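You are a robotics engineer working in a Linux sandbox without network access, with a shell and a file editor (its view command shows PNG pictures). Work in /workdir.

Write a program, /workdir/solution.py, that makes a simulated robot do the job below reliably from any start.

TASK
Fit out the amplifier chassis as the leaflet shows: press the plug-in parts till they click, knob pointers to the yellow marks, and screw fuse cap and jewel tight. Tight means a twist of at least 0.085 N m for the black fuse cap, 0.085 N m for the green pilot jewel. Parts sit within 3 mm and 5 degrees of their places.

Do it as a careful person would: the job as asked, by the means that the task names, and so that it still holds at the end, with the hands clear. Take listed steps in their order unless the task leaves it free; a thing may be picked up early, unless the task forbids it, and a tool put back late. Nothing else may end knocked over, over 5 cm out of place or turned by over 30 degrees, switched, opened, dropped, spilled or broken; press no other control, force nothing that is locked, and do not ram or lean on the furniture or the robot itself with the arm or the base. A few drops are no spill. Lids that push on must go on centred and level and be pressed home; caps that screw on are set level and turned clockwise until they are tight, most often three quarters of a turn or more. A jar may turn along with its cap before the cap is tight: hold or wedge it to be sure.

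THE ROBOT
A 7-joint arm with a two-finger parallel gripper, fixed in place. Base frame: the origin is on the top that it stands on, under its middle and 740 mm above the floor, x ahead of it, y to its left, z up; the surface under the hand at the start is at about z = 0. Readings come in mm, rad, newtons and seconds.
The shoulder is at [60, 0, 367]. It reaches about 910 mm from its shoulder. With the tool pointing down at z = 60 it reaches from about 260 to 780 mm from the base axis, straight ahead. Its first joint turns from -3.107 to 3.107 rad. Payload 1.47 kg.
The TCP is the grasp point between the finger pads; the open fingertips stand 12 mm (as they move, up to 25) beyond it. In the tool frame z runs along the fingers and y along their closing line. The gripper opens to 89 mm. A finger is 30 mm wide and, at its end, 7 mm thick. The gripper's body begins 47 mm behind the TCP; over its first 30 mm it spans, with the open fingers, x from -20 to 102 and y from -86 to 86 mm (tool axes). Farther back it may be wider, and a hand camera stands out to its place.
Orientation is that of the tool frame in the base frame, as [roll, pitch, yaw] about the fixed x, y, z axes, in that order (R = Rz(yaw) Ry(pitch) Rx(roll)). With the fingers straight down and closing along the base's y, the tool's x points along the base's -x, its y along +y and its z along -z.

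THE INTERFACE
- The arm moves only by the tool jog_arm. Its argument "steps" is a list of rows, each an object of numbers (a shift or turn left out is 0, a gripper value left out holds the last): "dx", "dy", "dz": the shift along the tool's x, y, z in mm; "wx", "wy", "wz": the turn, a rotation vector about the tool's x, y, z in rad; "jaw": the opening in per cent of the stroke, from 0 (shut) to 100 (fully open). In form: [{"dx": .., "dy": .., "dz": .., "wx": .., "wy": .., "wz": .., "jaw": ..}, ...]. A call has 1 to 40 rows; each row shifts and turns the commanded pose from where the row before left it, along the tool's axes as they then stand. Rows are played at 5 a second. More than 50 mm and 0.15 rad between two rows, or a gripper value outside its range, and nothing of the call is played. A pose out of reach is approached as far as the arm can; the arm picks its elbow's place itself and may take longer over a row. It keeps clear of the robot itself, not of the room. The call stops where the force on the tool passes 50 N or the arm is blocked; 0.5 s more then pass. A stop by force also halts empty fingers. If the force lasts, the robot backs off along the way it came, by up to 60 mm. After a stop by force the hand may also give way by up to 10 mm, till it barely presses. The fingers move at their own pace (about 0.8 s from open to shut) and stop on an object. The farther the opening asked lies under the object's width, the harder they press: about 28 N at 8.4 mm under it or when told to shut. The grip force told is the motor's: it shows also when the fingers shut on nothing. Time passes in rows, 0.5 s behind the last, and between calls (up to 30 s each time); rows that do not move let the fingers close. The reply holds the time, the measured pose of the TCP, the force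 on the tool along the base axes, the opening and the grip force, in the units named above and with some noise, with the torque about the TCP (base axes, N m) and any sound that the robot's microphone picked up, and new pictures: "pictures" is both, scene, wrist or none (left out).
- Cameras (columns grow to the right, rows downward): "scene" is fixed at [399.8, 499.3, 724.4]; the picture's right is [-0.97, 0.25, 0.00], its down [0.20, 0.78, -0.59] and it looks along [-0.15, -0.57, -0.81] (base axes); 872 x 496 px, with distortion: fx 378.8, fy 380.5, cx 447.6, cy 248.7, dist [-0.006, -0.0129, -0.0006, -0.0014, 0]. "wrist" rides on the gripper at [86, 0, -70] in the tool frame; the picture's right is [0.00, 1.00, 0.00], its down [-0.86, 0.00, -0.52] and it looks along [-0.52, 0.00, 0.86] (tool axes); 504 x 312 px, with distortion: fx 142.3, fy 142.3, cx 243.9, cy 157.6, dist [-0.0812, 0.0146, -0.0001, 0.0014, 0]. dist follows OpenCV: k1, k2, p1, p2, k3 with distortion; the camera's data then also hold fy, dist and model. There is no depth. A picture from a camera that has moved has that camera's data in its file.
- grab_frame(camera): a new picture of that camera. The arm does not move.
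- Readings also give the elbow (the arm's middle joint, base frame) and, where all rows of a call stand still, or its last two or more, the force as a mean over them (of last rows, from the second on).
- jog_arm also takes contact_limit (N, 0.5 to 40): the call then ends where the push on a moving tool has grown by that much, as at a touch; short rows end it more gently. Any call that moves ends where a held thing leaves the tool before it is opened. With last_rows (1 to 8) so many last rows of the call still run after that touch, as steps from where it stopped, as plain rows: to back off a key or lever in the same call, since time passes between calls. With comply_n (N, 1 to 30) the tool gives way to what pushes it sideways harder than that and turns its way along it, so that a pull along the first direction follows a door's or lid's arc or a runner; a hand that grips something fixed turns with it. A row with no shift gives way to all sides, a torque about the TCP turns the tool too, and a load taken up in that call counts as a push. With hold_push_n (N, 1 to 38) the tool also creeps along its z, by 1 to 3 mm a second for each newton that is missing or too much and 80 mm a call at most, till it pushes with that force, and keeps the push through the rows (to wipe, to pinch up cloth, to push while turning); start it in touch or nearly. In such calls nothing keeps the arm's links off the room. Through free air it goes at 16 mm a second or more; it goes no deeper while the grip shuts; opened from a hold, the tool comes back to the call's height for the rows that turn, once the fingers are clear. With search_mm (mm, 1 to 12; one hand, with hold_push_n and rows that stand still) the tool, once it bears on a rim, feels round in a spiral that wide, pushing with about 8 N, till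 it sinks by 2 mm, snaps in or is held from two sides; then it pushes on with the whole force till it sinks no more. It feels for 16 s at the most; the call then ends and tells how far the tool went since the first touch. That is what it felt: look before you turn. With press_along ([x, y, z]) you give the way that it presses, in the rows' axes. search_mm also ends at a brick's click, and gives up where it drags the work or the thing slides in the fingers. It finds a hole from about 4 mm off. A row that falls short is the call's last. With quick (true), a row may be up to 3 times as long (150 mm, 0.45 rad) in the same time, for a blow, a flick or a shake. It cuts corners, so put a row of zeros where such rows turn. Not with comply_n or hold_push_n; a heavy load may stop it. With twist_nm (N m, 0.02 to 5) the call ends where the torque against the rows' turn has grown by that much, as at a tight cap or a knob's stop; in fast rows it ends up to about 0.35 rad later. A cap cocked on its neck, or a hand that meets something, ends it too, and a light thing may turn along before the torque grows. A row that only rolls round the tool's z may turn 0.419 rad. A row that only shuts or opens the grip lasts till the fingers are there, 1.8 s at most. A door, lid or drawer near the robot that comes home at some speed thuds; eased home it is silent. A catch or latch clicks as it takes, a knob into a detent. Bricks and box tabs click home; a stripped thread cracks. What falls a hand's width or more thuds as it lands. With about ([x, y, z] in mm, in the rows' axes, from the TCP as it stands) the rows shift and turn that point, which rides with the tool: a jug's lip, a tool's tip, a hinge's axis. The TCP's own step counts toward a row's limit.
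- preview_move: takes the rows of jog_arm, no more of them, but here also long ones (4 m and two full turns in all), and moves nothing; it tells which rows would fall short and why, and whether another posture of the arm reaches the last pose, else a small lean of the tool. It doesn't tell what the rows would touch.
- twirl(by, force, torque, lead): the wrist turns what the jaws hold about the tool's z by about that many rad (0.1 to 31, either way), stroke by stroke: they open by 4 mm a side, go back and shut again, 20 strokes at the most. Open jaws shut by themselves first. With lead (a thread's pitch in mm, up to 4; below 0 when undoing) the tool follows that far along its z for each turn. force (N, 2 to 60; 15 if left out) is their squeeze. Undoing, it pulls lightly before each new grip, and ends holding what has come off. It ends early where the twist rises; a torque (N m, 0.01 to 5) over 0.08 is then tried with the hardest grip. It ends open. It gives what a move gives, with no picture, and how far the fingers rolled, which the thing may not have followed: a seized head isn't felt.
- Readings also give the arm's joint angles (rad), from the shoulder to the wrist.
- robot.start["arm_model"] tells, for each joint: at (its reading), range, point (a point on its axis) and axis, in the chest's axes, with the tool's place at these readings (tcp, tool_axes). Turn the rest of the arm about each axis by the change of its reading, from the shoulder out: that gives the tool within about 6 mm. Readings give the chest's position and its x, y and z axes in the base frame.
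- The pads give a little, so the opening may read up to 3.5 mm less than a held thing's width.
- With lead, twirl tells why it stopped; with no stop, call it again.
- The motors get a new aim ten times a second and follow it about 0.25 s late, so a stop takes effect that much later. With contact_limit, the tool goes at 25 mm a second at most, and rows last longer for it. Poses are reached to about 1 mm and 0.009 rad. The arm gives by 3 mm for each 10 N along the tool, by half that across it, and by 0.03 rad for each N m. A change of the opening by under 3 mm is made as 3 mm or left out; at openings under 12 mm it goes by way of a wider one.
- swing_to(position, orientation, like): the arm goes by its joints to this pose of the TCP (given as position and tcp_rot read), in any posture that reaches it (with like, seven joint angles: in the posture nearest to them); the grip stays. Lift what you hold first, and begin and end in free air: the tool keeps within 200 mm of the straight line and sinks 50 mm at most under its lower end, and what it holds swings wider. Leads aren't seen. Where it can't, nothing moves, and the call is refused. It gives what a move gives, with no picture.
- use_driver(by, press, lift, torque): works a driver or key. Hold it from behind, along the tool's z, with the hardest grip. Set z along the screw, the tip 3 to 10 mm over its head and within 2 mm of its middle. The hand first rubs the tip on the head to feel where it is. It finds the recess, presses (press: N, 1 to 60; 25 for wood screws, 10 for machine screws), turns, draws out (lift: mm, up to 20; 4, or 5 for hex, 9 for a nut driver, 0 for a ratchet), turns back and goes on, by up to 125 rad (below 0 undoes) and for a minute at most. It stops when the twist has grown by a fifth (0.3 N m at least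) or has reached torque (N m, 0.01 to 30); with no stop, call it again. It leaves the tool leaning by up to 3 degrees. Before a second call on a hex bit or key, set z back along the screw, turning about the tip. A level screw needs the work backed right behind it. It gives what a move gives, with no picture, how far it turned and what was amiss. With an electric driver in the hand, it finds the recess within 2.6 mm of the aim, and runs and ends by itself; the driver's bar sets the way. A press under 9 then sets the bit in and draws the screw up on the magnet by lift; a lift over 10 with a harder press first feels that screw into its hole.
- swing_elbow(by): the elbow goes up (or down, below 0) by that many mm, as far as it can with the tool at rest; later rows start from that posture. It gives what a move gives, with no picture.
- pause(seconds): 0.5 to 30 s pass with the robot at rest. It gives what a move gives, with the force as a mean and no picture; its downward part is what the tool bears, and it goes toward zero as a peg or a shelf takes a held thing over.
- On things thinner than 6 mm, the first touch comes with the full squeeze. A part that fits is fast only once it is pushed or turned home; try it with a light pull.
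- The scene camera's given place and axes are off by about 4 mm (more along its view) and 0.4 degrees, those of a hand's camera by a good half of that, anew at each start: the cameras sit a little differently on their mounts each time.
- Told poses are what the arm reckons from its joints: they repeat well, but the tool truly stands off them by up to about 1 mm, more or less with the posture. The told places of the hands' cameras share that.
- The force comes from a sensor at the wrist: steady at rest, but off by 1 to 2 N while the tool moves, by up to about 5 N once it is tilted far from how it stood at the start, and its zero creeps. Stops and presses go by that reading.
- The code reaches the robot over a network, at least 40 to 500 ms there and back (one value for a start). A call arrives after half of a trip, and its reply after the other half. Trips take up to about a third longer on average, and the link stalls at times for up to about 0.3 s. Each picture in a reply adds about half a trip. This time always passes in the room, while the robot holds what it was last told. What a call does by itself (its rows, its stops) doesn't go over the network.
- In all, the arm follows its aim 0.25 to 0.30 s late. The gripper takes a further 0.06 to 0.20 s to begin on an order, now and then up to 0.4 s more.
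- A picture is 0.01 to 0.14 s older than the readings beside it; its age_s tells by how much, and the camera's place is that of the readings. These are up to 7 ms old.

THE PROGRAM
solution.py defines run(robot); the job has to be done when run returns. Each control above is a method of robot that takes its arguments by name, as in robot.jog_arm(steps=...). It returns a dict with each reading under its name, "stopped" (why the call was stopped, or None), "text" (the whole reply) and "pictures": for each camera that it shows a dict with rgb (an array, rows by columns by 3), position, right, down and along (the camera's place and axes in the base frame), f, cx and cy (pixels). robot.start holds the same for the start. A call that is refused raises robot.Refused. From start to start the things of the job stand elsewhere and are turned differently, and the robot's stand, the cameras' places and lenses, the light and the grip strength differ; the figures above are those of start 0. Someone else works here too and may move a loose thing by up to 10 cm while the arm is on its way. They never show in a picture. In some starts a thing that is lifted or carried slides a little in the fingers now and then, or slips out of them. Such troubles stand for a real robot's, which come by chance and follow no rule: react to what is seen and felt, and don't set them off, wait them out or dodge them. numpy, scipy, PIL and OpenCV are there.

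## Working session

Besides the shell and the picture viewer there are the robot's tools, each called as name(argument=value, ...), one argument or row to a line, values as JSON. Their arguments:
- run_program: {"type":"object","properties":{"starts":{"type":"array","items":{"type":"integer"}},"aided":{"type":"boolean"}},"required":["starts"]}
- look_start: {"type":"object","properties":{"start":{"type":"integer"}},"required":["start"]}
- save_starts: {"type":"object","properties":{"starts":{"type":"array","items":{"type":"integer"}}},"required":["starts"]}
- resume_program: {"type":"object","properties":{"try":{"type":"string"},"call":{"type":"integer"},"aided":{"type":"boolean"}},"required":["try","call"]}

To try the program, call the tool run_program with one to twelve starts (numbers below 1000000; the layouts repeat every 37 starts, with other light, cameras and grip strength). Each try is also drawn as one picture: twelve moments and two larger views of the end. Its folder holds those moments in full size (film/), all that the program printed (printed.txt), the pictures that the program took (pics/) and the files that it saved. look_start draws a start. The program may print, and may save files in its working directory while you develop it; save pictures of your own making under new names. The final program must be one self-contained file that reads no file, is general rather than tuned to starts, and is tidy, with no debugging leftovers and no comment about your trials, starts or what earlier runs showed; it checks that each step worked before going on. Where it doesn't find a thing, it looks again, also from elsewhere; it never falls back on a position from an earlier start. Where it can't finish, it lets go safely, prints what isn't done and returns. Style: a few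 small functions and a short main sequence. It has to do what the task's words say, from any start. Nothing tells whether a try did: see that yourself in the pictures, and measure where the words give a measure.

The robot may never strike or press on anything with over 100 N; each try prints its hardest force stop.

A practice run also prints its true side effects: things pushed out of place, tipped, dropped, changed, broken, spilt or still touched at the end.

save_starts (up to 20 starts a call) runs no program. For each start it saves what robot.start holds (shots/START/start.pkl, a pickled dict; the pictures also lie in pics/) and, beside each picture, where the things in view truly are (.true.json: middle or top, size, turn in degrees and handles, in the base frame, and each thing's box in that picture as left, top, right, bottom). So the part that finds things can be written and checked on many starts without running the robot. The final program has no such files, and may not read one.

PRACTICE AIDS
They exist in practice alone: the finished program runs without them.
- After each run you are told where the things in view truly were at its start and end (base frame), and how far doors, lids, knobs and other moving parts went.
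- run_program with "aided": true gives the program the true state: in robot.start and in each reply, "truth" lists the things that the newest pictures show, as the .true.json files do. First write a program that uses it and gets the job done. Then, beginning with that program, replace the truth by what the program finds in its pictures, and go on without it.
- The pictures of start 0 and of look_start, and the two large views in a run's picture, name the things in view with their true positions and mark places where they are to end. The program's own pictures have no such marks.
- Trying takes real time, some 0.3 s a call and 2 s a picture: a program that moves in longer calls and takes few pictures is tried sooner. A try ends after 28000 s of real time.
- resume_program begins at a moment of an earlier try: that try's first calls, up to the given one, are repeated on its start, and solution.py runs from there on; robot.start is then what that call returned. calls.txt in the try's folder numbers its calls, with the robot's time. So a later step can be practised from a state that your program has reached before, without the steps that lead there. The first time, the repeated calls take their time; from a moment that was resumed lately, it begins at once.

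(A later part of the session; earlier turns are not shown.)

```bash
cd /workdir; cat spy.py dev.py cfg_collect.py paint.py; cat net.py
```

```text
import pickle as _pickle, time as _time, sys as _sys, os as _os, resource as _res, traceback as _tb
np.set_printoptions(precision=1,suppress=True,linewidth=170)
_S=int(_os.getcwd().split('start')[-1]); _N=[-1]; _T0=_time.time()
_OUT=open('trace.txt','w',buffering=1); _PK=open('spy.pk','wb'); _JOB=[]
exec(open('/workdir/cfg.py').read())
class _Limit(BaseException): pass
def _say(*a): print(f'[{_N[0]}]',*a,file=_OUT)
def _keep(name,a,r,**more):
    r=dict(r,**more); r.pop('text',None)
    if r.get('pictures'): r['pictures']={k:dict(v,rgb=cv2.imencode('.png',v['rgb'])[1]) for k,v in r['pictures'].items() if k=='wrist'}
    _pickle.dump((_N[0],name,a,r),_PK); _PK.flush()
def _belief(s): return ([(p.kind.name,p.middle,p.axis,p.sureness) for p in s.loose],[(p.kind.name,p.middle,p.axis) for p in s.fitted],s.bench and s.bench.chassis.pose)
class _Spy:
    def __init__(s,robot): s._r=robot; s.start=robot.start; s.Refused=robot.Refused; _N[0]+=1; _keep('start',{},robot.start)
    def __getattr__(s,name):
        def call(**a):
            if _time.time()-_T0>60*_MINUTES: raise _Limit
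            _N[0]+=1
            try: r=getattr(s._r,name)(**a)
            except s.Refused as e: _keep(name,a,{'refused':str(e)}); _say('REFUSED',name,'' if 'no way' in str(e) else str(e)[:150]); raise
            more=dict(mount=_JOB[0].scene.mount,load=_JOB[0].arm.load,why=[_sys._getframe(k).f_code.co_name for k in(2,3,4,5)],belief=_belief(_JOB[0].scene)) if name=='grab_frame' else {}
            _keep(name,a,r,wall=_time.time()-_T0,**more); st=r.get('stopped') or ''
            if 'out of reach' in r['text']: _say('~SHORT')
            if 'search_mm' in a: _say('~search',a['search_mm'],np.array(r.get('the tool went since the first touch',0)),r.get('heard',''),'' if 'sank and bears' in st else st[:70])
            elif 'twist_nm' in a: _say(f"~F{norm(vec(*r['contact_force'][:2])):.0f}",'STOP' if st else '',r.get('heard',''))
            elif r.get('heard') or st and 'as much as was asked' not in st: _say('~' if not st and r['heard']=='snap' else '##',r.get('heard',''),st[:90],*([np.array(r['position'])] if st else []))
            return r
        return call
def _d(x):
    if isinstance(x,Part): return f'<{x.kind.name} {x.middle} {"up" if x.axis[2]>.999 else np.round(x.axis,2).tolist()} s{x.sureness:.2f} v{getattr(x,"vote",0):.1f}>'
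    if isinstance(x,Seat): return f'[{x.kind.name} {x.socket}]'
    if isinstance(x,Hold): return f'(lean {np.degrees(np.arctan2(x.R[2,0],-x.R[2,2])):.0f} w{x.width:.1f} o{x.opening:.0f} s{getattr(x,"shift","end")} h{getattr(x,"height",0):.0f} r{x.risk:.1f})'
    if isinstance(x,np.ndarray) and x.shape==(3,3): return f'tilt{np.degrees(np.arccos(-x[2,2])):.0f}'
    if isinstance(x,float): return f'{x:.3f}'
    return str(x)
def _trace(cls,*names):
    for name in names:
        def wrapper(self,*a,_f=getattr(cls,name),_n=name,**k):
            if _n in('take','put','fit','make_room'): _say(_n,*map(_d,a))
            if _n in('insert','press','screw','align','tighten'): _say('~'+_n)
            try: r=_f(self,*a,**k)
            except Trouble as e:
                if not hasattr(e,'said'): e.said=1; _say('!!',_n,e)
                raise
            if _n=='survey': _say('survey',self.bench.chassis.pose.round(3).tolist(),np.round(self.bench.scores,2).astype(float).round(2).tolist(),len(self.loose),*('\n      '+_d(p) for p in self.loose))
            elif _n=='examine': _say('examine',_d(r))
            elif _n=='pointer': _say(f'~ptr{np.degrees(r):.1f}')
            elif _n=='touch_down': _say(f'~T{r:.1f}'); _keep('touch',{},dict(aim=a[0],p=self.arm.p,R=self.arm.R))
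            elif _n=='come_to_socket': _say(f'~sh{norm(r):.1f}')
            elif _n=='come_to_turn': _say(f'~stroke{r.angle:.2f}',_d(r.R))
            if _n in('survey','examine'): _keep('belief',{},dict(belief=_belief(self)))
            return r
        setattr(cls,name,wrapper)
_trace(Job,'take','put','fit','insert','press','screw','align','make_room','come_to_socket','touch_down','feel_top','fetch','recover','tighten','come_to_turn')
_retreat=Arm.retreat
Arm.retreat=lambda self: _say('~retreat') or _retreat(self)
_trace(Scene,'survey','examine','pointer')
_bear=Arm.bear
def _b(self,force,p,R):
    r=_bear(self,force,p,R); d=self.p-p
    if force: _say(f'~{d[2]:.1f}/{self.force[2]:.0f}'+(f'(d{norm(d[:2]):.1f})' if norm(d[:2])>1.5 else ''))
    return r
Arm.bear=_b
_twist=Arm.twist
def _t(self,c): r=_twist(self,c); _say(f'~{100*r:.0f}'); return r
Arm.twist=_t
_init=Job.__init__
def _new(self,robot): _init(self,robot); _JOB.append(self); _setup(self)
Job.__init__=_new
_run=run
def run(robot):
    global print
    _p=print
    try: _run(_Spy(robot))
    except _Limit: _say('!! LIMIT'); print('LIMIT')
    except Exception: _say('!! CRASH',_tb.format_exc()); print('CRASH')
    finally: _say('end',f'{(_time.time()-_T0)/60:.0f} min, cpu {_time.process_time():.0f} s, rss {_res.getrusage(0).ru_maxrss//1024} MB')
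import pickle,sys,json,time,glob,os
for f in sorted(glob.glob('/workdir/src/[a-z]_*.py')): exec(compile(open(f).read(),f,'exec'))
from tools_sheet import sheet as tile
np.set_printoptions(precision=2,suppress=True,linewidth=170)
def truth_of(log):
    th={}
    for n,r in log:
        for t in r.get('truth',[]): th[(t['name'],tuple(t['centre']))]=t
    return list(th.values())
CAM_P=vec(86,0,-70); CAM_R=np.array([[0,1,0],[-.857,0,-.515],[-.515,0,.857]]).T
def wview(pic,opening=88.9,mount=np.zeros(6)):
    v=View(pic,mount); R=v.told_R@CAM_R.T; p=v.told_p-R@CAM_P
    v.hide(carried(hand_balls(opening),p,R)); v.clear[int(v.project(p+R@vec(31,0,-48))[1]):]=0
    for s in STAND: v.clear[v.outline(s.hull(),2)]=0
    return v
def crop(v,c,half=30,res=.25,label=None):
    c=np.asarray(c,float); F=frame(c-v.p,np.cross(UP,c-v.p)); g=np.arange(-half,half,res)
    P=c+g[None,:,None]*-F[:,0]+g[:,None,None]*-F[:,1]
    uv=v.project(P).astype(np.float32)
    im=cv2.remap(v.rgb,uv,None,cv2.INTER_CUBIC).clip(0,255).astype(np.uint8)[...,::-1].copy()
    cv2.putText(im,label or f'{norm(c-v.p):.0f} el{np.degrees(np.arcsin(-F[2,2])):.0f}',(2,12),0,.45,(0,255,255)); return im
def ortho(v,c,half=50,res=.4):
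    g=np.arange(-half,half,res); P=np.asarray(c,float)+g[None,:,None]*vec(1,0,0)-g[:,None,None]*vec(0,1,0)
    im=cv2.remap(v.rgb,v.project(P).astype(np.float32),None,cv2.INTER_CUBIC).clip(0,255).astype(np.uint8)[...,::-1].copy()
    n=len(g)//2; cv2.drawMarker(im,(n,n),(0,255,255),0,8); return im
def load(s,run='022'):
    log=pickle.load(open(f'runs/{run}_start{s}/log.pkl','rb'))
    V=[wview(r['pictures']['wrist'],r['tool'][2],mount=log[-1][1]['mount']) for n,r in log if n!='start']
    T=truth_of(log); c=[t for t in T if 'chassis' in t['name']][0]
    ch=fit_chassis(V[:5],Place(*c['centre'][:2],np.radians(c['yaw'])),(9,4,2.5))[0]
    return V,ch,T
GOOD=[0,1,2,4,5,6,7,8,9,10]
ALL=[OUTPUT_VALVE]*2+[RECTIFIER_VALVE]+[CAPACITOR]*2+[PREAMP_VALVE]*3+[CAN]*3+[LINK_PLUG,CARTRIDGE,FUSE_CAP,BULB,JEWEL]+[KNOB]*4
def tkind(t):
    for k in ALL[::-1]:
        if t['name'].endswith(k.name): return k
def draw(v,parts,scale=1):
    im=cv2.resize(v.rgb[...,::-1],None,fx=scale,fy=scale,interpolation=cv2.INTER_CUBIC)
    for p in parts:
        if norm(p.middle-v.p)>450: continue
        px=(v.project(p.hull())+.5)*scale-.5; cv2.polylines(im,[cv2.convexHull(np.int32(px*16))],True,(0,255,0),1,cv2.LINE_AA,4)
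        t=np.int32((v.project(p.at(p.kind.length))+.5)*scale); cv2.circle(im,tuple(t.tolist()),2,(255,0,255),-1); cv2.putText(im,p.kind.name[:3],(int(t[0])+8,int(t[1])),0,.4,(0,255,255))
    return im
def area_of(ch): return ch.put(grid(np.arange(-620,620,5),np.arange(-280,300,5),[0]))
def labels(s,run='022'):
    out=[]
    for n,m,a,t in pickle.load(open(f'runs/{run}_start{s}/labels.pkl','rb')):
        out.append(Part([k for k in ALL if k.name==n][0],m,a)); out[-1].true=t
    return out
STARTS=[s for s in range(37,74) if s!=72]
def data(s,read=False):
    d=pickle.load(open(f'/workdir/data/{s}.pkl','rb')); V=[]
    for x in d['views']: v=View.__new__(View); v.__dict__.update(x); V.append(v); read and v.read()
    return V,Place(*d['ch']),d['T']
KIND={k.name:k for k in ALL}
def labs(s):
    d=pickle.load(open(f'/workdir/data/{s}_labels.pkl','rb')); P=[]
    for n,m,a,t in d['parts']: P.append(Part(KIND[n],m,a)); P[-1].true=t
    return P,d
def save_labs(s,P,d):
    d['parts']=[(p.kind.name,p.middle,p.axis,p.true) for p in P]; pickle.dump(d,open(f'/workdir/data/{s}_labels.pkl','wb'))
def tones(rgb): return np.log(rgb + np.float32(8)) @ np.float32([[-0.6, 0.8, 0], [-0.2, -1.4, 1], [0.8, 0.6, 0]])
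def spy(run):
    f=open(glob.glob(f'/workdir/runs/{run.replace("_","_start")}/spy.pk')[0],'rb'); L=[]
    try:
        while True: L.append(pickle.load(f))
    except (EOFError,pickle.UnpicklingError): return L
def pose(r): return vec(*r['position']),Rotation.from_euler('xyz',r['tcp_rot']).as_matrix()
def picview(r):
    pic=dict(r['pictures']['wrist']); pic['rgb']=cv2.imdecode(pic['rgb'],1); v=View(pic,r.get('mount',np.zeros(6))); return v
_MINUTES=40
def _setup(job): pass
def run(robot):
    rng=np.random.default_rng(_S); job=Job(robot); sc=job.scene; arm=job.arm; job.survey(); b=sc.bench
    def shift(part,up):
        kind=part.kind; solids=sc.solids(part); u=rng.random(); small=kind.length<40
        if u<(.27 if small else .08): pts=b.chassis.put(np.c_[rng.uniform(-175,175,300),rng.uniform(-88,88,300),np.full(300,DECK)])
        elif u<(.42 if small else .2): pts=b.blocks[rng.integers(2)].put(np.c_[rng.uniform(-60,60,300),rng.uniform(-100,100,300),np.full(300,BLOCK_TOP)])
        else: pts=np.zeros((0,3))
        tab=b.chassis.put(np.c_[rng.uniform(-560,560,900),rng.uniform(-230,200,900),np.zeros(900)]); d=norm(tab-SHOULDER*(1,1,0))
        pts=np.r_[pts,tab[(d>280)&(d<650)]]; r=kind.radius if up else np.hypot(kind.radius,kind.length/2)
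        others=[s for s in solids if s not in b.slabs and s is not b.body[0]]
        room=np.where(pts[:,2]>0,clearance(np.c_[pts+5*UP,0*pts[:,0]][:,None],others,99),clearance(np.c_[pts+5*UP,0*pts[:,0]][:,None],solids,99))
        ok=(room>r+(4 if small else 12))&(np.min([norm(pts-h[1]) for h in b.holes],0)>r+12)
        pts=pts[ok]; pts=np.r_[pts[pts[:,2]>0][:6],pts[pts[:,2]==0][:10]]; plan=None
        for risk,hold,*take in itertools.islice(pickups(arm,part,moving_holds(kind,up),solids,lambda:rng.uniform(0,1)),4):
            for goal,*put in itertools.islice(set_downs(arm,hold,pts,solids),1): plan=hold,take,put,goal
            if plan: break
        if not plan: return _say('no plan',kind.name,up)
        hold,take,put,goal=plan
        job.take(part,hold,*take); job.come_over(hold,*put); job.touch_down(*put); job.let_go(); sc.loose.append(goal); _say('placed',_d(goal)); _keep('placed',{},dict(kind=kind.name,old=part.middle,middle=goal.middle,axis=goal.axis))
        arm.ease(); arm.go(vec(*arm.p[:2],hold.descent(put[0])[1][2]),step=6); sc.snap(); job.come_away(); arm.jaws(FULL_OPENING)
        a0=rng.uniform(0,7) if up else np.arctan2(goal.axis[1],goal.axis[0])+rng.normal()*.4
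        for k in range(2 if up else 3):
            az=a0+(0,np.pi,np.pi/2)[k]; S=[]
            for _ in range(6):
                e=np.radians(rng.uniform(42,75)); S.append((goal.middle+rng.uniform(150,215)*(np.cos(e)*heading(az+rng.normal()*.3)+np.sin(e)*UP),goal.middle+rng.normal(size=3)*12))
            sc.look(S,sc.solids()+[AIRSPACE])
        return goal
    job.scene.still_there=lambda part: sc.snap() and True
    plan=[(k,True) for k in (RECTIFIER_VALVE,FUSE_CAP,LINK_PLUG,CARTRIDGE,BULB,JEWEL,CAN,CAN) if k in(FUSE_CAP,RECTIFIER_VALVE,CAN) or rng.random()<.7]
    plan+=[(k,False) for k in (LINK_PLUG,CARTRIDGE,BULB,JEWEL,FUSE_CAP,OUTPUT_VALVE,CAPACITOR)]; moved=[]
    for kind,up in plan:
        c=sorted([p for p in sc.loose if p.kind is kind and p.sureness>.08 and not(up and p in moved)],key=lambda p:-p.axis[2])
        if not c or not up and (c[0].axis[2]<.99 or kind.length>40 and rng.random()<.4): continue
        try: moved.append(shift(c[0] if c[0].axis[2]>.99 else sc.examine(c[0]),up))
        except Trouble as t:
            _say('!!',t)
            try: job.recover()
            except Trouble: break
    _keep('done',{},{}); job.survey()
from dev import *
KINDS=list(dict.fromkeys(ALL))
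# label ids: 0 other 1 deck 2 block top 3 leaflet 4 cloth; parts 5+3*k+(0 lower,1 upper,2 unsure); 255 ignore
def rays_of(v):
    uv=np.stack(np.meshgrid(np.arange(v.size[0]),np.arange(v.size[1])),-1).reshape(-1,1,2).astype(np.float64)
    K=np.array([[v.f[0],0,v.middle[0]],[0,v.f[1],v.middle[1]],[0,0,1]])
    xy=cv2.undistortPointsIter(uv,K,v.dist,None,None,(3,50,1e-6))[:,0]
    return unit(np.c_[xy,np.ones(len(xy))]).reshape(int(v.size[1]),-1,3).astype(np.float32)
def hit_box(b,o,d):
    o=np.float32((o-b.centre)@b.R); d=d@np.float32(b.R); inv=1/np.where(np.abs(d)<1e-7,1e-7,d); h=np.float32(b.half)
    t1,t2=(-h-o)*inv,(h-o)*inv; lo=np.minimum(t1,t2); near=np.maximum(np.maximum(lo[...,0],lo[...,1]),lo[...,2]); hi=np.maximum(t1,t2); far=np.minimum(np.minimum(hi[...,0],hi[...,1]),hi[...,2])
    return np.where((near<far)&(near>0),near,np.inf),lo[...,2]==near
def hit_rev(corners,foot,axis,o,d):
    o=o-foot; oz=o@axis; dz=d@axis; oo=o@o-oz*oz; od=d@o-oz*dz; dd=1-dz*dz; best=np.full(len(d),np.inf)
    for (h0,r0),(h1,r1) in zip(corners,corners[1:]):
        with np.errstate(all='ignore'):
            if h1==h0:
                t=(h0-oz)/dz; r2=oo+2*od*t+dd*t*t; ok=(r2<=max(r0,r1)**2)&(t>0); best=np.where(ok,np.minimum(best,t),best)
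            else:
                k=(r1-r0)/(h1-h0); c0=r0+k*(oz-h0); c1=k*dz; A=dd-c1*c1; B=od-c0*c1; C=oo-c0*c0; D=np.sqrt(B*B-A*C)
                for t in ((-B-D)/A,(-B+D)/A):
                    h=oz+t*dz; ok=(h>=h0)&(h<=h1)&(t>0); best=np.where(ok,np.minimum(best,t),best)
    with np.errstate(all='ignore'): return best,oz+best*dz
def paint(v,rays,ch,blocks,front,P,wood,held=()):
    d=rays@np.float32(v.R.T); o=v.p; L=np.zeros(d.shape[:2],np.uint8)
    with np.errstate(all='ignore'): Z=np.where(d[...,2]<0,-o[2]/d[...,2],np.inf)
    ground=ch.take(o+d*np.minimum(Z,5000)[...,None]); lean=turn(0,np.radians(-29))
    boxes=[(ch.box((0,0,26),(190,100,26)),1,0),(ch.box((-151,65,74),(28,29,24)),0,0),(ch.box((148,65,77),(35,31,25)),0,0),(STAND[0],0,0)]+[(b.box((0,0,9),(85,125,9)),2,0) for b in blocks]
    boxes+=[(Box(front.put(lean@vec(0,.5,152)),(210,.5,152),front.R@lean),3,3)]
    for b,top,side in boxes:
        t,istop=hit_box(b,o,d); m=t<Z; Z=np.where(m,t,Z); L[m]=np.where(istop[m],top,side)
    solid=Z<-o[2]/np.minimum(d[...,2],-1e-6)-.5
    def each(corners,foot,axis,hull):
        m=v.outline(hull,3)
        if not m.any(): return
        t,h=hit_rev(corners,foot,axis,o,d[m].astype(float)); idx=np.flatnonzero(m); ok=t<Z.flat[idx]; Z.flat[idx[ok]]=t[ok]; return idx[ok],h[ok]
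    for c in STAND[1:]+[Cylinder(vec(60,0,290),UP,150,90)]:
        r,l=c.half[0],2*c.half[1]; x=each([(0,0),(0,r),(l,r),(l,0)],c.centre-UP*l/2,UP,c.hull())
        if x: L.flat[x[0]]=0; solid.flat[x[0]]=True
    for places,height,radius in ((PREAMPS+[LINK],8,13),(OUTPUTS+[RECTIFIER],13,17.5),(CLAMPS,14,18.5),([PILOT],11,10),([FUSE],18,7.5)):
        for xy in places:
            c=Cylinder(ch.at(*xy,DECK),UP,height,radius); x=each([(0,0),(0,radius),(height,radius),(height,0)],ch.at(*xy,DECK),UP,c.hull())
            if x: L.flat[x[0]]=1; solid.flat[x[0]]=True
    for p in P:
        x=each(p.kind.corners,p.at(0),p.axis,p.hull())
        if x: L.flat[x[0]]=5+3*KINDS.index(p.kind)+(2 if p.true=='unsure' else np.where(x[1]<.2*p.kind.length,0,np.where(x[1]>.8*p.kind.length,1,2)))
    tone=cv2.GaussianBlur(tones(v.rgb)-wood,(0,0),.8).astype(np.float32); fr=front.take(ch.put(ground))
    lf=np.uint8(L==3); L[(cv2.dilate(lf,disc(3))>0)&(cv2.erode(lf,disc(2))==0)&(L<5)&(L!=1)]=255
    back=v.outline(front.put(vec(*[(x,y,z) for x in(-212,212) for y,z in((0,0),(148,268),(300,0))])),2)&(L!=3)&~solid&(L==0); L[back]=255
    for sign,test in ((1,tone[...,1]<-.35),(-1,tone[...,0]>.17)):
        zone=hit_box(front.box((sign*365,85,45),(145,140,45)),o,d)[0]<Z+1
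        m=np.uint8(zone&test&(L==0)&~solid&(v.clear>0)); m=cv2.morphologyEx(cv2.morphologyEx(m,cv2.MORPH_OPEN,disc(1)),cv2.MORPH_CLOSE,disc(3))
        n,lab,st,_=cv2.connectedComponentsWithStats(m)
        L[(cv2.dilate(m,disc(2))>0)&(L==0)]=255
        if n>1:
            c=v.project(front.at(sign*330,70,20)); big=[i for i in range(1,n) if st[i,4]>200 and (lab==i)[v.outline(front.box((sign*335,75,15),(25,25,15)).hull())].any()]
            for i in big:
                hull=np.zeros_like(m); cv2.fillConvexPoly(hull,cv2.convexHull(np.argwhere(lab==i)[:,::-1].astype(np.int32)),1)
                L[(hull>0)&(L==0)&~solid&((np.abs(tone[...,0])>.07)|(tone[...,2]<-.4))]=255; L[(lab==i)&(L==255)]=4
    L[(L>=5)&(L<255)&(Z>520)]=255
    L[v.clear==0]=255
    return L
def wood_of(V,ch):
    X=ch.put(grid(np.r_[np.arange(-620,-420,10),np.arange(420,620,10)],np.arange(-220,160,10),[0]))
    return np.median(np.concatenate([tones(v.pick(v.rgb,X)[v.pick(v.clear,X)>0].astype(np.float32)) for v in V[2:] if v.p[2]>215]),0)
COL=np.random.default_rng(3).integers(40,255,(256,3)); COL[0]=0; COL[255]=(60,60,60)
def overlay(v,L): return np.uint8(v.rgb[...,::-1]*.55+COL[L]*.45)
if __name__=='__main__':
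    for s in (STARTS[int(sys.argv[1])::2] if len(sys.argv)==2 else map(int,sys.argv[2:])):
        V,ch,T=data(s); P,d=labs(s); rays=rays_of(V[0]); wood=wood_of(V,ch)
        Ls=[paint(v,rays,ch,[Place(*x) for x in d['blocks']],Place(*d['front']),P,wood) for v in V]
        np.save(f'data/{s}_xy.npy',np.array([np.dstack([v.rgb,L]) for v,L in zip(V,Ls)]))
        if len(sys.argv)>2: tile([overlay(V[i],Ls[i]) for i in (0,1,7,14,17,20,26,30,36)],'v/a.png',3)
import numpy as np,cv2,sys,time,pickle,glob
cv2.setNumThreads(1)
f4=np.float32
NK=11; NC=5+NK
TONES=f4([[-0.6, 0.8, 0], [-0.2, -1.4, 1], [0.8, 0.6, 0]])
def features(rgb):
    t=np.log((rgb+f4(8))/128)@(TONES*f4([2,6,1.5])); return t+f4([1.2,0,0])
def patches(t):
    t=np.pad(t,((1,1),(1,1),(0,0)),'edge'); H,W=t.shape[0]//2-1,t.shape[1]//2-1
    return np.ascontiguousarray(np.lib.stride_tricks.sliding_window_view(t,(4,4),(0,1))[::2,::2].reshape(H,W,48).transpose(2,0,1))
def dw(x,k):
    y=np.empty_like(x)
    for c in range(len(x)): cv2.filter2D(x[c],-1,k[c],dst=y[c],borderType=cv2.BORDER_CONSTANT)
    return y
def dw_grad(x,g):
    C,H,W=x.shape; xf=x.reshape(C,-1); gf=g.reshape(C,-1); out=np.empty((C,9),f4); n=H*W; m=W+1
    gm=gf[:,None,m:n-m]
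    for i,(a,b) in enumerate([(a,b) for a in(-1,0,1) for b in(-1,0,1)]):
        o=a*W+b; out[:,i]=np.matmul(gm,xf[:,m+o:n-m+o,None])[:,0,0]
    return out.reshape(C,3,3)
def rs(x,size,interp):
    y=np.empty((len(x),size[1],size[0]),f4)
    for c in range(len(x)): cv2.resize(x[c],size,dst=y[c],interpolation=interp)
    return y
UPK=f4([.25,.75,.75,.25])
def up_T(g):
    return np.stack([cv2.sepFilter2D(c,-1,UPK,UPK,anchor=(1,1),borderType=cv2.BORDER_REPLICATE)[::2,::2] for c in g])
def pw(W,x): return (W@x.reshape(len(x),-1)).reshape(len(W),*x.shape[1:])
def init(C,plan,rng):
    P={'s':rng.normal(size=(C,48))*.1,'sb':np.zeros(C),'h':rng.normal(size=(NC+1,C))*.05,'hb':np.zeros(NC+1)}
    P['hb'][0]=2
    for i,op in enumerate(plan):
        if op=='b':
            k=rng.normal(size=(C,3,3))*.25; k[:,1,1]+=.5
            P[f'k{i}']=k; P[f'w{i}']=rng.normal(size=(C,C))*.6/np.sqrt(C); P[f'b{i}']=np.zeros(C)
    return {k:v.astype(f4) for k,v in P.items()}
# block: x += dw(relu(W x + b))
def forward(P,plan,rgb,keep=None):
    p=patches(features(rgb)); x=pw(P['s'],p)+P['sb'][:,None,None]; stack=[]
    if keep is not None: keep.append(p)
    for i,op in enumerate(plan):
        if op=='b':
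            a=pw(P[f'w{i}'],x); a+=P[f'b{i}'][:,None,None]; np.maximum(a,0,out=a)
            if keep is not None: keep.append((x,a))
            y=dw(a,P[f'k{i}']); y+=x; x=y
        elif op=='d': stack.append(x); x=rs(x,(x.shape[2]//2,x.shape[1]//2),cv2.INTER_AREA)
        else: s=stack.pop(); x=rs(x,s.shape[:0:-1],cv2.INTER_LINEAR); x+=s; x*=f4(.5)
    if keep is not None: keep.append(x)
    return pw(P['h'],x)+P['hb'][:,None,None]
def fl(x): return x.reshape(len(x),-1)
def backward(P,plan,keep,g):
    G={}; x=keep.pop(); G['h']=fl(g)@fl(x).T; G['hb']=fl(g).sum(1); g=pw(P['h'].T,g); stack=[]
    for i in range(len(plan)-1,-1,-1):
        op=plan[i]
        if op=='b':
            x,a=keep.pop(); G[f'k{i}']=dw_grad(a,g); ga=dw(g,np.ascontiguousarray(P[f'k{i}'][:,::-1,::-1])); ga*=a>0
            G[f'w{i}']=fl(ga)@fl(x).T; G[f'b{i}']=fl(ga)@np.ones(ga[0].size,f4); y=pw(P[f'w{i}'].T,ga); y+=g; g=y
        elif op=='u': g*=f4(.5); stack.append(g); g=up_T(g)
        else: s=stack.pop(); g=rs(g*f4(.25),s.shape[:0:-1],cv2.INTER_NEAREST); g+=s
    G['s']=fl(g)@fl(keep.pop()).T; G['sb']=fl(g).sum(1); return G
CLS=np.full(256,NC); CLS[:5]=np.arange(5); CLS[5:5+3*NK]=5+np.arange(3*NK)//3
UPN=np.zeros(256,f4); UPN[5:5+3*NK]=np.tile([-1,1,0],NK)
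WT=np.r_[f4([1,.7,.7,.5,.7]),f4([2,2,1.5,2.5,2,2,6,3,5,3,2]),0].astype(f4)
UW=np.zeros(NC+1,f4)
class Data:
    def __init__(s,files):
        s.X=[np.load(f,mmap_mode='r') for f in files]; s.spots=[[] for _ in range(NK+1)]; rng=np.random.default_rng(0)
        for a,X in enumerate(s.X):
            for b in range(len(X)):
                L=CLS[X[b,::2,::2,3]]
                for k in range(NK+1):
                    idx=np.flatnonzero(L==5+k) if k<NK else np.flatnonzero(L<NC)
                    n=int(np.sqrt(len(idx))/3+.5) if k<NK else 12
                    if len(idx): s.spots[k]+=[(a,b,2*(i%252),2*(i//252)) for i in rng.choice(idx,n)]
        s.spots=[np.array(x,np.int16) for x in s.spots]; s.p=f4([1.2,1,1,2.5,2.5,.5,.7,1.5,.7,.5,1.2,2.5]); s.p/=s.p.sum()
    def batch(s,rng,n=4,size=80):
        I=np.empty((n*size,n*size,3),f4); L=np.empty((n*size,n*size),np.uint8)
        for j,k in enumerate(rng.choice(NK+1,n*n,p=s.p)):
            a,b,x,y=s.spots[k][rng.integers(len(s.spots[k]))].tolist(); X=s.X[a][b]
            t=rng.uniform(0,6.283); z=np.exp(rng.normal()*.13); A=z*np.array([[np.cos(t),-np.sin(t)],[np.sin(t),np.cos(t)]])*[rng.choice([-1,1]),1]
            if rng.random()<.4: A=np.round(A/z/1.414+1e-6) if abs(np.abs(np.round(A/z/1.414+1e-6)).sum()-2)<.1 else A
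            o=np.round(np.array([x,y])+rng.normal(size=2)*9-A@[size/2,size/2]); M=np.c_[A,o]
            im=cv2.warpAffine(X,M,(size,size),flags=cv2.INTER_CUBIC|cv2.WARP_INVERSE_MAP,borderMode=cv2.BORDER_REPLICATE)[...,:3].astype(f4)
            lab=cv2.warpAffine(X,M,(size,size),flags=cv2.INTER_NEAREST|cv2.WARP_INVERSE_MAP,borderValue=(0,0,0,255))[...,3]
            if rng.random()<.2: im=cv2.GaussianBlur(im,(0,0),rng.uniform(.4,.9))
            im=(im/128)**f4(np.exp(rng.normal()*.04))*f4(128*np.exp(rng.normal()*.1+rng.normal()*f4([.03,0,-.03])+rng.normal(size=3)*.008))
            if rng.random()<.4: im+=rng.standard_normal(im.shape,f4)*f4(rng.uniform(0,3.5))
            r,c=j//n*size,j%n*size; I[r:r+size,c:c+size]=im; L[r:r+size,c:c+size]=lab
            L[r:r+2,c:c+size]=L[r+size-2:r+size,c:c+size]=L[r:r+size,c:c+2]=L[r:r+size,c+size-2:c+size]=255
        return np.clip(I,0,255),L
def loss(z,L):
    H,W=z.shape[1:]; n=H*W; T=np.zeros((NC+1,n),f4); col=np.arange(n); uw=np.zeros(n,f4); ut=np.zeros(n,f4)
    for a in(0,1):
        for b in(0,1):
            l=L[a::2,b::2].ravel(); c=CLS[l]; T[c,col]+=f4(.25); u=UPN[l]; w=UW[c]*np.abs(u)*f4(.25); uw+=w; ut+=w*u
    w=(WT@T)*(T[NC]==0); T=T[:NC]; zz=fl(z); e=zz[:NC]-zz[:NC].max(0); p=np.exp(e); sp=p.sum(0); p/=sp
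    l1=float(((np.log(sp)-np.einsum('ij,ij->j',T,e))*w).sum()); g=np.empty((NC+1,n),f4); np.subtract(p,T,out=g[:NC]); g[:NC]*=w
    th=np.tanh(zz[NC]); g[NC]=th*uw-ut; l2=float((uw*np.logaddexp(zz[NC],-zz[NC])-ut*zz[NC]).sum())
    g*=f4(1/n); return l1/n,l2/n,g.reshape(z.shape),p,T,w
SCALE=48
def quant(P): return {k:(np.clip(np.round(v*SCALE),-127,127)/SCALE).astype(f4) for k,v in P.items()}
class Soap:
    def __init__(s,P): s.S={}; s.it=0; s.groups=[('s','sb'),('h','hb')]+[(k,'b'+k[1:] if k[0]=='w' else None) for k in P if k[0] in'wk']
    def step(s,P,G,rate,decay=.01):
        s.it+=1; it=s.it; gn=np.sqrt(sum(float((x*x).sum()) for x in G.values())); s.avg=gn if it==1 else .98*s.avg+.02*min(gn,2*s.avg); clip=min(1,1.5*s.avg/gn)
        for k,bk in s.groups:
            g=G[k].reshape(len(G[k]),-1)*f4(clip)
            if bk: g=np.c_[g,G[bk]*f4(clip)]
            st=s.S.setdefault(k,dict(m=0*g,v=0*g,L=0,R=0,QL=np.eye(len(g),dtype=f4),QR=np.eye(g.shape[1],dtype=f4)))
            st['L']=.98*st['L']+.02*g@g.T; st['R']=.98*st['R']+.02*g.T@g; st['m']=.93*st['m']+.07*g
            if it==1: st['QL']=np.linalg.eigh(st['L'])[1]; st['QR']=np.linalg.eigh(st['R'])[1]
            elif it%10==0:
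                for side,ax in(('L',0),('R',1)):
                    Q0=st['Q'+side]; o=np.argsort(-np.einsum('ij,ik,kj->j',Q0,st[side],Q0)); st['v']=np.take(st['v'],o,ax); st['Q'+side]=np.linalg.qr((st[side]+1e-12*np.eye(len(Q0),dtype=f4))@Q0[:,o])[0]
            QL,QR=st['QL'],st['QR']; st['v']=.99*st['v']+.01*(QL.T@g@QR)**2
            u=(QL@((QL.T@st['m']@QR/(1-.93**it))/(np.sqrt(st['v']/(1-.99**it))+1e-8))@QR.T*rate*(it>1)).astype(f4)
            if bk: P[bk]-=u[:,-1]; u=u[:,:-1]
            P[k]-=u.reshape(P[k].shape)+f4(decay*rate)*P[k]
        for k in P: np.clip(P[k],-127/SCALE,127/SCALE,out=P[k])
if __name__=='__main__':
    name,C,plan,steps,lr=sys.argv[1],int(sys.argv[2]),sys.argv[3],int(sys.argv[4]),float(sys.argv[5]); opt=dict(a.split('=') for a in sys.argv[6:])
    files=sorted(glob.glob('data/*_xy.npy')); hold=[f for f in files if f.split('/')[1].split('_')[0] in opt.get('hold','46,53,59,64').split(',')]
    D=Data([f for f in files if f not in hold]); rng=np.random.default_rng(int(opt.get('seed',0)))
    val=[]
    if hold: DV=Data(hold); r2=np.random.default_rng(5); val=[(lambda I,L:(I.astype(np.uint8),L))(*DV.batch(r2)) for _ in range(40)]
    P=pickle.load(open(opt['from'],'rb'))[0] if 'from' in opt else init(C,plan,rng); print(sum(v.size for v in P.values()),'weights',flush=True)
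    soap=Soap(P); t0=time.time(); acc=np.zeros(2); every=max(steps//10,50)
    for it in range(1,steps+1):
        Q=quant(P) if it>steps*.9 else P
        I,L=D.batch(rng); keep=[]; z=forward(Q,plan,I,keep); l1,l2,g,*_=loss(z,L); G=backward(Q,plan,keep,g); acc+=(l1,l2)
        soap.step(P,G,lr*min(it/300,1)*(.01+.99*min(1,(1-it/steps)/.7)))
        if it%every==0:
            vl=np.zeros(2); inter=np.zeros(NC); uni=np.zeros(NC)+1e-9
            for I,L in val:
                a,b,_,p,T,w=loss(forward(Q,plan,I),L); vl+=(a,b); ok=w>0; h=(p.argmax(0)==np.arange(NC)[:,None])&ok; t=(T.argmax(0)==np.arange(NC)[:,None])&ok; inter+=(h&t).sum(1); uni+=(h|t).sum(1)
            print(it,round(time.time()-t0),(acc/every).round(3),(vl/max(len(val),1)).round(3),(100*inter/uni).round().astype(int),flush=True); acc[:]=0
            pickle.dump((Q if it==steps else P,plan),open(f'data/{name}.net','wb'))
```

```bash
cd /workdir; cat src/h_plan.py src/i_shop.py
```

```text
# ---------------------------------------------------------------- choosing holds

TRANSIT = 235.0
LEANS = 0, -7, 7, -14, 14, -22, 22, -30, 30
ROLLS = np.arange(24) * np.pi / 12


class Hold(SimpleNamespace):
    """Poses p, R of the tool in the frame of a part of some kind whose foot is at the origin and whose axis is z.
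    width is what the jaws will find, opening theirs on the way in, and risk tells how poor each hold is."""

    def __getitem__(self, index):
        return Hold(**{name: value[index] if np.ndim(value) else value for name, value in vars(self).items()})

    def on(self, foot, axes):
        """The tool's poses for a part with this foot and these axes."""
        return foot + dot(axes, self.p[..., None, :]), axes @ self.R

    def load(self):
        """The held part as balls in the tool frame."""
        return carried(Part(self.kind, UP * self.kind.length / 2).balls(), -self.p @ self.R, self.R.T)

    def descent(self, p):
        """The points by which the TCP comes down to p: one in easy reach over everything, one right above p, and p."""
        outward = (p - SHOULDER) * (1, 1, 0)
        easier = np.clip(np.clip(norm(outward), 190, 680) - norm(outward), -80, 50)
        return p + UP * (TRANSIT - p[..., 2:]) + unit(outward) * easier[..., None], p + self.kind.rise * UP, p

    def gap(self, p, R, solids):
        """Clearance of the hand at these poses, shut or open, and on its way down to them."""
        shape, p, R = p.shape[:-1], p.reshape(-1, 3), R.reshape(-1, 3, 3)
        gap, (top, above, _) = np.full(len(p), 12.0), self.descent(p)
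        path = [p, p + 15 * UP, above, above + (top - above) / 4, above + (top - above) / 2]
        for opening, at in [(self.opening, at) for at in path] + [(round(np.min(self.width)), p)]:
            live = gap > -2
            gap[live] = np.minimum(gap[live], hand_clearance(opening, at[live], R[live], solids + [TABLE], 12))
        return gap.reshape(shape)

    def reach(self, arm, p, R, solids, further=()):
        """The posture in which to begin the way down to a pose and on through further ones, and its cost."""
        return arm.posture_for([(at, R) for at in self.descent(p)] + list(further), solids, self.opening)

    def centred(self, part, p, R, solids):
        """A tight pose shifted and turned a little to where the fingers have most room, and their clearance."""
        def room(x):
            at, turned = p + x * (1, 1, 0), turn(2, x[..., 2]) @ R
            own = hand_clearance(self.opening, at, turned, part.solids())
            return np.minimum(self.gap(at, turned, solids), own + 1) - 0.15 * norm(x * (1, 1, 20))

        x = climb(room, np.zeros((1, 3)), vec(1.2, 1.2, 0.04), 8, 20)[0][0]
        p, R = p + x * (1, 1, 0), turn(2, x[2]) @ R
        return p, R, self.gap(p, R, solids)

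    def clear_of_part(self):
        own = Part(self.kind, UP * self.kind.length / 2).solids()
        return self[hand_clearance(self.opening, self.p, self.R, own) > 2]


def holds_across(kind, leans, shifts, heights, margin):
    """Holds that close across the part's axis. The fingers lean from it, with the camera on the upper side if
    the lean is positive, and their tips stand at a shift from it and a height over the foot."""
    lean, shift, height = grid(np.radians(leans), shifts, heights).T
    tips, R = np.c_[shift, 0 * shift, height], turn(1, np.pi + lean)
    levels = np.arange(0.25, kind.length, 0.5)
    radii = np.interp(levels, *kind.corners.T)
    points = np.outer(levels, UP) + vec(0, 0.55, -0.55)[:, None, None] * np.outer(radii, (1, 0, 0))
    x, z = (np.float32(np.tensordot(axis, points, (1, 2)) - dot(tips, axis)[:, None, None]) for axis in (R[..., 0], R[..., 2]))
    inset = np.minimum(PAD_WIDTH / 2 - np.abs(x), np.minimum(-z, z + PAD_LENGTH))
    widest = (((inset > -2) * np.float32(radii)).max(2) * vec(1, 0.83, 0.83)).max(1)
    touch = (inset[:, 0] > 1.5) & (radii > widest[:, None] - 0.9)
    risk = 12 / (touch.sum(1) + 4) + 0.25 * np.maximum(8 - (inset[:, 0] * touch).max(1), 0) + 0.13 * (12 - margin)
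    risk += 0.015 * np.abs(touch @ (levels - kind.length / 2)) / np.maximum(touch.sum(1), 1)
    holds = Hold(kind=kind, opening=2 * kind.radius + margin, p=tips - fingertip(2 * widest)[:, None] * R[:, :, 2], R=R,
                 width=2 * widest, risk=risk, shift=shift, height=height)
    return holds[touch.any(1) & (widest > 0.72 * kind.radius)].clear_of_part()


def holds_endwise(kind, margin):
    """Holds from end to end, askew by up to 24 degrees."""
    ends = kind.corners[[1, -2], 1]
    flip, skew, shift, depth = grid([0, np.pi], np.radians(np.arange(-24, 25, 4)), np.arange(-8, 9, 2),
                                    np.arange(4 - 0.8 * ends.min(), kind.radius, 3)).T
    R = frame(vec(-1, 0, 0), vec(0, 1, 0)) @ turn(2, flip + skew)
    width = kind.length * np.cos(skew) + ends.sum() * np.abs(np.sin(skew))
    p = UP * kind.length / 2 + shift[:, None] * R[:, :, 0] + (depth - fingertip(width))[:, None] * R[:, :, 2]
    inset = np.minimum(depth + 0.8 * ends.min(), PAD_WIDTH / 2 - np.abs(shift) - kind.length / 2 * np.abs(np.sin(skew)))
    risk = 1 + 0.25 * np.maximum(8 - inset, 0) + 2 * np.abs(skew) + 0.1 * (14 - margin)
    holds = Hold(kind=kind, opening=min(kind.length + margin, FULL_OPENING), p=p, R=R, width=width, risk=risk)
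    return holds[(inset > 1.5) & (width < holds.opening - 5)]


@functools.cache
def fitting_holds(kind, lean):
    """Sets of holds from above, or with this lean, in which a part can be fitted."""
    sets = [holds_across(kind, [lean], np.arange(-7.5, 8, 2.5), kind.grip + vec(0, 2, 4, 6), margin) for margin in (12, 6)]
    for holds in sets:
        holds.risk += 0.12 * np.abs(holds.shift) + 0.1 * (holds.height - kind.grip)
    return sets


@functools.cache
def moving_holds(kind, upright):
    """Sets of holds in which a part can be put down, upright or lying. Each tells the tilt at which it is let go,
    from which it settles, and the height of its foot then."""
    leans = np.outer([1, -1], [0, 15, 25, 33, 40, 47, 54, 62, 75, 90, 105, 120, 130, 140, 150]).ravel()
    sets = [holds_across(kind, leans, np.arange(-12.5, 13, 2.5), np.linspace(-4, kind.length + 4, 15), margin)
            for margin in (12, 6)] + [holds_endwise(kind, margin) for margin in (14, 8) if not upright]
    slack = max(np.arctan2(kind.corners[1, 1], kind.length / 2) - 0.38, 0) if upright else 0.35
    for holds in (sets := [holds for holds in sets if len(holds.p)]):
        options = []
        for off in slack * np.linspace(-1, 1, 9):
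            for tilt in [off] if upright else [kind.tilt + off, -kind.tilt - off]:
                axes = turn(1, tilt)
                foot = UP * (kind.drop(axes[:, 2]) - axes[2, 2] * kind.length / 2)
                p, R = holds.on(foot, axes)
                gap = hand_clearance(holds.opening, p, R, [TABLE])
                fall = np.clip(2.5 - gap, 0, 12 * slack)
                risk = strain(R, gap + fall + 1) / 2 + 0.3 * fall + 1.5 * abs(off)
                options.append([risk, 0 * fall + tilt, foot[2] + fall])
        options = np.array(options)
        risk, holds.tilt, holds.rest = np.take_along_axis(options, options[:, :1].argmin(0)[None], 0)[0]
        holds.risk += risk
    return [holds[holds.risk < 5] for holds in sets if (holds.risk < 5).any()]


def strain(R, gap):
    """How risky a pose of the hand is, by its tilt and its clearance."""
    return np.where((gap > 1.2) & (R[..., 2, 2] < -0.33), 1.5 * (1 + R[..., 2, 2]) ** 2 + 4 / (np.maximum(gap, 0) + 0.5), np.inf)


def pickups(arm, part, sets, solids, whim):
    """Yields ways to take a part where it is, about the safest first: risk, hold and the tool's pose."""
    axes, found = frame(part.axis, UP + SKEW / 1000) @ turn(2, ROLLS), []
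    for holds in sets:
        p, R = holds.on(part.at(0), axes[:, None])
        rolls, index = np.nonzero((R[..., 2, 2] < -0.33) & (np.abs(R[..., 2, 1]) < 0.3))
        p, R = p[rolls, index], R[rolls, index]
        gap = holds.gap(p, R, solids)
        risk = holds.risk[index] + strain(R, np.maximum(gap, 1.3)) + np.maximum(1.3 - gap, 0) + 8 * np.abs(R[:, 2, 1])
        risk[gap < (1.2 if part.axis[2] > 0.9 else -2)] = np.inf
        found += [(risk[i], holds[index[i]], p[i], R[i], gap[i])
                  for i in thinned(R.reshape(-1, 9), -risk, 0.15, 30) if risk[i] < 9]
    for risk, hold, p, R, gap in sorted(found, key=lambda way: way[0] + whim()):
        if hold.reach(arm, p, R, solids)[0] is not None:
            if gap < 3 and part.axis[2] < 0.9:
                p, R, gap = hold.centred(part, p, R, solids)
            if gap > 1.2:
                yield risk, hold, p, R


def placements(arm, hold, feet, axes, solids):
    """Of some poses of a held part, the indices of those that the hand can give it, best first."""
    p, R = hold.on(feet, axes)
    risk = strain(R, hold.gap(p, R, solids))
    for i in np.flatnonzero(risk < np.inf):
        risk[i] += hold.reach(arm, p[i], R[i], solids)[1] / 3
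    return [i for i in risk.argsort() if risk[i] < np.inf]


def set_downs(arm, hold, spots, solids):
    """Yields, for each spot where it can be done, the part as it will rest there, and the tool's pose."""
    kind, axes = hold.kind, turn(2, ROLLS[::2]) @ turn(1, hold.tilt)
    for spot in spots:
        feet = spot + UP * hold.rest - axes[..., 2] * (1, 1, 0) * kind.length / 2
        for i in placements(arm, hold, feet, axes, solids)[:1]:
            axis = UP if abs(hold.tilt) < 1 else unit(axes[i, :, 2] * (1, 1, 0)) * np.sin(kind.tilt) + UP * np.cos(kind.tilt)
            yield Part(kind, spot + UP * kind.drop(axis), axis), *hold.on(feet[i], axes[i])


def plan_move(arm, part, upright, spots, solids, whim):
    """The safest way to put a part down at a free spot, upright or so that it can be stood up next.
    Gives the risk, the hold, the tool's poses for taking and for putting down, and the part as it will be."""
    for risk, hold, *take in itertools.islice(pickups(arm, part, moving_holds(part.kind, upright), solids, whim), 5):
        for goal, *put in itertools.islice(set_downs(arm, hold, spots, solids), 3):
            sequel = 0 if upright else plan_move(arm, goal, True, spots, solids, whim)[0]
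            if sequel < np.inf:
                return max(risk, sequel), hold, take, put, goal
    return (np.inf,)


def plan_fit(arm, part, foot, solids, whim):
    """The safest way to take an upright part such that it can be set with its foot at this point:
    the hold and the tool's pose, or None."""
    for lean in LEANS:
        sets = []
        for holds in fitting_holds(part.kind, lean):
            p, R = holds.on(foot, turn(2, ROLLS[::2, None]))
            risk = strain(R, holds.gap(p, R, solids))
            for row, i in enumerate(risk.argmin(1)):
                if risk[row, i] < np.inf and holds.reach(arm, p[row, i], R[row, i], solids)[0] is None:
                    risk[row] = np.inf
            sets.append(Hold(**vars(holds) | {"risk": holds.risk + np.sort(risk, 0)[:2].mean(0)}))
        for _, hold, *take in itertools.islice(pickups(arm, part, sets, solids, whim), 4):
            if placements(arm, hold, foot, turn(2, ROLLS), solids):
                return hold, take
    return None


def plan_stroke(arm, kind, foot, angle, solids, whim):
    """How to turn a part in its socket by this angle, or by as much of it as there is room for: the hold,
    the posture in which to come down, the tool's pose at the beginning, and the angle."""
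    ways = []
    for lean, share in itertools.product(LEANS, (1, 0.6, 0.35, 0.2)):
        cost = 0.05 * abs(lean) + 1 / share
        if any(way[0] < cost + 4 for way in ways):
            continue
        axes = turn(2, ROLLS[:, None] + np.linspace(0, share * angle, 5))
        holds = fitting_holds(kind, lean)[0]
        holds = holds[np.argsort(holds.risk + 0.2 * np.abs(holds.shift))[:12]]
        p, R = holds.on(foot, axes[:, :, None])
        risk = holds.risk + strain(R, holds.gap(p, R, solids)).max(1)
        for row, i in enumerate(risk.argmin(1)):
            if risk[row, i] < risk.min() + 1.5:
                start, *further = zip(p[row, :, i], R[row, :, i])
                q, effort = holds[i].reach(arm, *start, solids, further)
                if q is not None:
                    ways.append((cost + risk[row, i] + effort / 3 + whim(), holds[i], q, *start, share * angle))
    if not ways:
        raise Trouble(f"there is no room to turn the {kind.name}")
    return min(ways, key=lambda way: way[0])[1:]

# ---------------------------------------------------------------- knowing where things are

AIRSPACE = Box((0, 0, 55), (2000, 2000, 55))
DOUBTFUL, SURE = 0.08, 0.22


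def patch_round(centre, radius):
    points = grid(*[np.arange(-radius, radius + 1, 5)] * 2, [0])
    return centre * (1, 1, 0) + points[norm(points) <= radius]


class Scene:
    """What is known of the table, and the looking that keeps it true."""

    def __init__(self, arm):
        self.arm, self.mount = arm, np.zeros(6)
        self.first = View(arm.robot.start["pictures"]["wrist"])
        self.camera_p, self.camera_R = (self.first.told_p - arm.p) @ arm.R, arm.R.T @ self.first.told_R
        self.mask(self.first)
        self.bench, self.loose, self.fitted = None, [], []

    def solids(self, *but):
        parts = [part for part in self.loose + self.fitted if part not in but]
        return self.bench.solids + self.bench.sockets + STAND + [solid for part in parts for solid in part.solids()]

    def mask(self, view):
        arm = self.arm
        view.hide(carried(np.r_[hand_balls(arm.opening), arm.load], arm.p, arm.R))
        view.clear[int(view.project(arm.p + arm.R @ vec(31, 0, -48))[1]):] = 0
        for solid in STAND:
            view.clear[view.outline(solid.hull(), 2)] = 0
        return view

    def snap(self):
        return self.mask(View(self.arm.robot.grab_frame(camera="wrist")["pictures"]["wrist"], self.mount))

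    def look(self, sights, solids, facing=None):
        """A view from the first of the sights (camera's place, target) that the arm can get to, or None.
        facing is about the way in which the top of the picture has to point."""
        arm = self.arm
        for camera, target in sights:
            R = frame(target - camera, heading(ROLLS[::2])) @ turn(1, np.radians(16))
            p = camera - R @ self.camera_p
            free = (hand_clearance(arm.opening, p, R, solids) > 8) & (R[:, 2, 2] < -0.2)
            free &= facing is None or R[:, :, 0] @ facing > 0.75
            ways = [arm.posture_for([pose], solids, arm.opening) for pose in zip(p[free], R[free])]
            for q, cost in sorted(ways, key=lambda way: way[1])[:2]:
                if q is not None and arm.swing(q, solids):
                    return self.snap()
        return None

    def look_down(self, camera, target, solids, facing=None):
        """A view from this place or, failing that, from one beside it."""
        offsets = grid([0, -70, 70, -140, 140], [0, -70, 70, -140, 140], [0])
        return self.look([(camera + offset, target) for offset in sorted(offsets, key=norm)[:21]], solids, facing)

    def chassis_guesses(self):
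        """Yields rough places of the chassis, the known one first, each with the views that gave it."""
        if self.bench:
            yield self.bench.chassis, []
        high = [self.first]
        for x, y in (330, 80), (330, -200), (250, 330), (450, 50):
            high += filter(None, [self.look_down(vec(x, y, 430), vec(x + 5, y, 0), [AIRSPACE])])
            if chassis := rough_chassis(high):
                yield chassis, high[1:]

    def find_chassis(self):
        """The chassis' place, the views that gave it and what to keep clear of.
        The views also tell how the camera sits on its mount."""
        for chassis, views in self.chassis_guesses():
            solids = [AIRSPACE, chassis.box((0, 330, 140), (260, 160, 140)),
                      chassis.box((0, 0, 0), (190, 100, 155 if self.fitted else 130))]
            views += filter(None, [self.look_down(chassis.at(x, 0, 260 if self.fitted else 235), chassis.at(0.9 * x, 0, DECK),
                                                  solids, chassis.R @ heading(np.radians(facing)))
                                   for x, facing in ((-110, 90), (-70, -90), (40, 0), (90, 90))])
            chassis, marks = fit_chassis(views, chassis, (9, 4, 2.5), calibrate=not self.bench)
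            if marks > (8 if self.bench else 15):
                self.mount = views[0].mount
                return chassis, views, solids
        raise Trouble("the chassis is not to be found")

    def survey(self, kinds):
        """Looks over the whole table for the bench and for loose parts of these kinds."""
        self.arm.jaws(FULL_OPENING)
        chassis, views, solids = self.find_chassis()
        for side, (x, y) in itertools.product((1, -1), ((130, 140), (300, 160), (460, 140), (460, -90), (340, 10), (230, -110))):
            x, y = vec(x, y) + CHANCE.uniform(-35, 35, 2) * bool(self.bench)
            target = chassis.at(side * (51 + 0.85 * x), 3 + 0.85 * y, 0)
            views += filter(None, [self.look_down(chassis.at(side * x, y, 240), target, solids)])
        if self.bench:
            for part in self.fitted:
                part.middle = chassis.put(self.bench.chassis.take(part.middle))
        self.bench = Bench(views, chassis)
        search, area = Search(views, self.bench, self.fitted), chassis.put(grid(np.arange(-620, 620, 5), np.arange(-280, 300, 5), [0]))
        self.loose = [part for kind in KINDS if kind in kinds
                      for part in search.find(kind, kinds.count(kind), area) if part.sureness > 0]

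    def close_views(self, part):
        """Two views of a part from opposite sides: from its ends if it lies."""
        lying, solids, views = abs(part.axis[2]) < 0.8, self.solids(part), []
        outward = part.axis if lying else part.middle - SHOULDER
        azimuth = np.arctan2(outward[1], outward[0]) + (0 if lying else np.pi / 2) + CHANCE.uniform(-0.2, 0.2)
        swerve, rise, distance = grid(np.radians([0, 25, -25, 50, -50, 80, -80]), np.radians([48, 62, 78]), [165, 215]).T
        order = np.argsort(np.abs(swerve) + rise + distance / 120)
        for side in (0, np.pi):
            sights = np.cos(rise)[:, None] * heading(azimuth + side + swerve) + np.outer(np.sin(rise), UP)
            rays = part.middle + sights[:, None] * np.arange(15, 160, 8.0)[:, None]
            seen = clearance(np.dstack([rays, 0 * rays[..., 0]]), solids) > 4
            cameras = part.middle + sights * distance[:, None]
            views += filter(None, [self.look([(cameras[i], part.middle) for i in sorted(order, key=lambda i: not seen[i])],
                                             solids + [AIRSPACE])])
        return views

    def examine(self, guess):
        """Looks closely at a loose part and its neighbours. Gives the part as it is now, which may be elsewhere."""
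        self.arm.jaws(FULL_OPENING)
        for _ in range(3):
            views = self.close_views(guess)
            if not views:
                raise Trouble(f"the camera can't get at the {guess.kind.name}")
            self.loose.remove(guess)
            search = Search(views, self.bench, self.fitted + self.loose)
            found = search.find(guess.kind, 1, patch_round(guess.middle, 25))
            if not found or found[0].sureness < SURE:
                search = Search(views, self.bench, self.fitted + self.loose)
                found = search.find(guess.kind, 1, patch_round(guess.middle, 140))
            if not found or found[0].sureness < DOUBTFUL:
                raise Trouble(f"the {guess.kind.name} is not where it was seen")
            part = found[0]
            steady = norm(part.middle - guess.middle) < 20 and abs(part.axis @ guess.axis) > 0.7
            self.loose.append(guess := part)
            if steady:
                self.refresh_neighbours(part, views)
                return part
        raise Trouble(f"the {guess.kind.name} can't be made out")

    def refresh_neighbours(self, part, views):
        for i, other in enumerate(self.loose):
            if other is not part and clearance(other.balls(), part.solids(), 99) < 40:
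                search = Search(views, self.bench, [known for known in self.fitted + self.loose if known is not other])
                found = search.find(other.kind, 1, patch_round(other.middle, 15))
                if found and found[0].sureness > SURE:
                    self.loose[i] = found[0]

    def still_there(self, part):
        """Whether a new picture agrees with a part's place, as far as it shows it."""
        now = Search([self.snap()], self.bench).rate(Part(part.kind, part.middle, part.axis))
        return now.sureness > -0.25

    def pointer(self, top):
        """The angle by which the knob with this top, right under the hand, has to turn to point at its mark."""
        view = self.snap()
        red = view.rgb[..., 0].astype(np.float32)

        def darkness(lines):
            along, across = heading(lines[..., 0]), heading(lines[..., 0] + np.pi / 2)
            middle = top + 5.5 * along + lines[..., 1:] * across
            points = middle[..., None, :] + np.linspace(-3, 3, 13)[:, None] * along[..., None, :]
            left, line, right = (view.pick(red, points + offset * across[..., None, :]) for offset in (-1.5, 0, 1.5))
            return (1 - line / np.maximum(np.minimum(left, right), 1)).clip(-0.2).mean(-1)

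        lines = grid(np.radians(np.arange(0, 360, 3)), np.arange(-2.5, 2.6, 0.25))
        best, contrast = climb(darkness, lines[[darkness(lines).argmax()]], vec(0.04, 0.2))
        if contrast[0] < 0.12:
            raise Trouble("the knob's pointer doesn't show")
        return wrap(self.bench.chassis.pose[2] + np.pi / 2 - best[0, 0])
```

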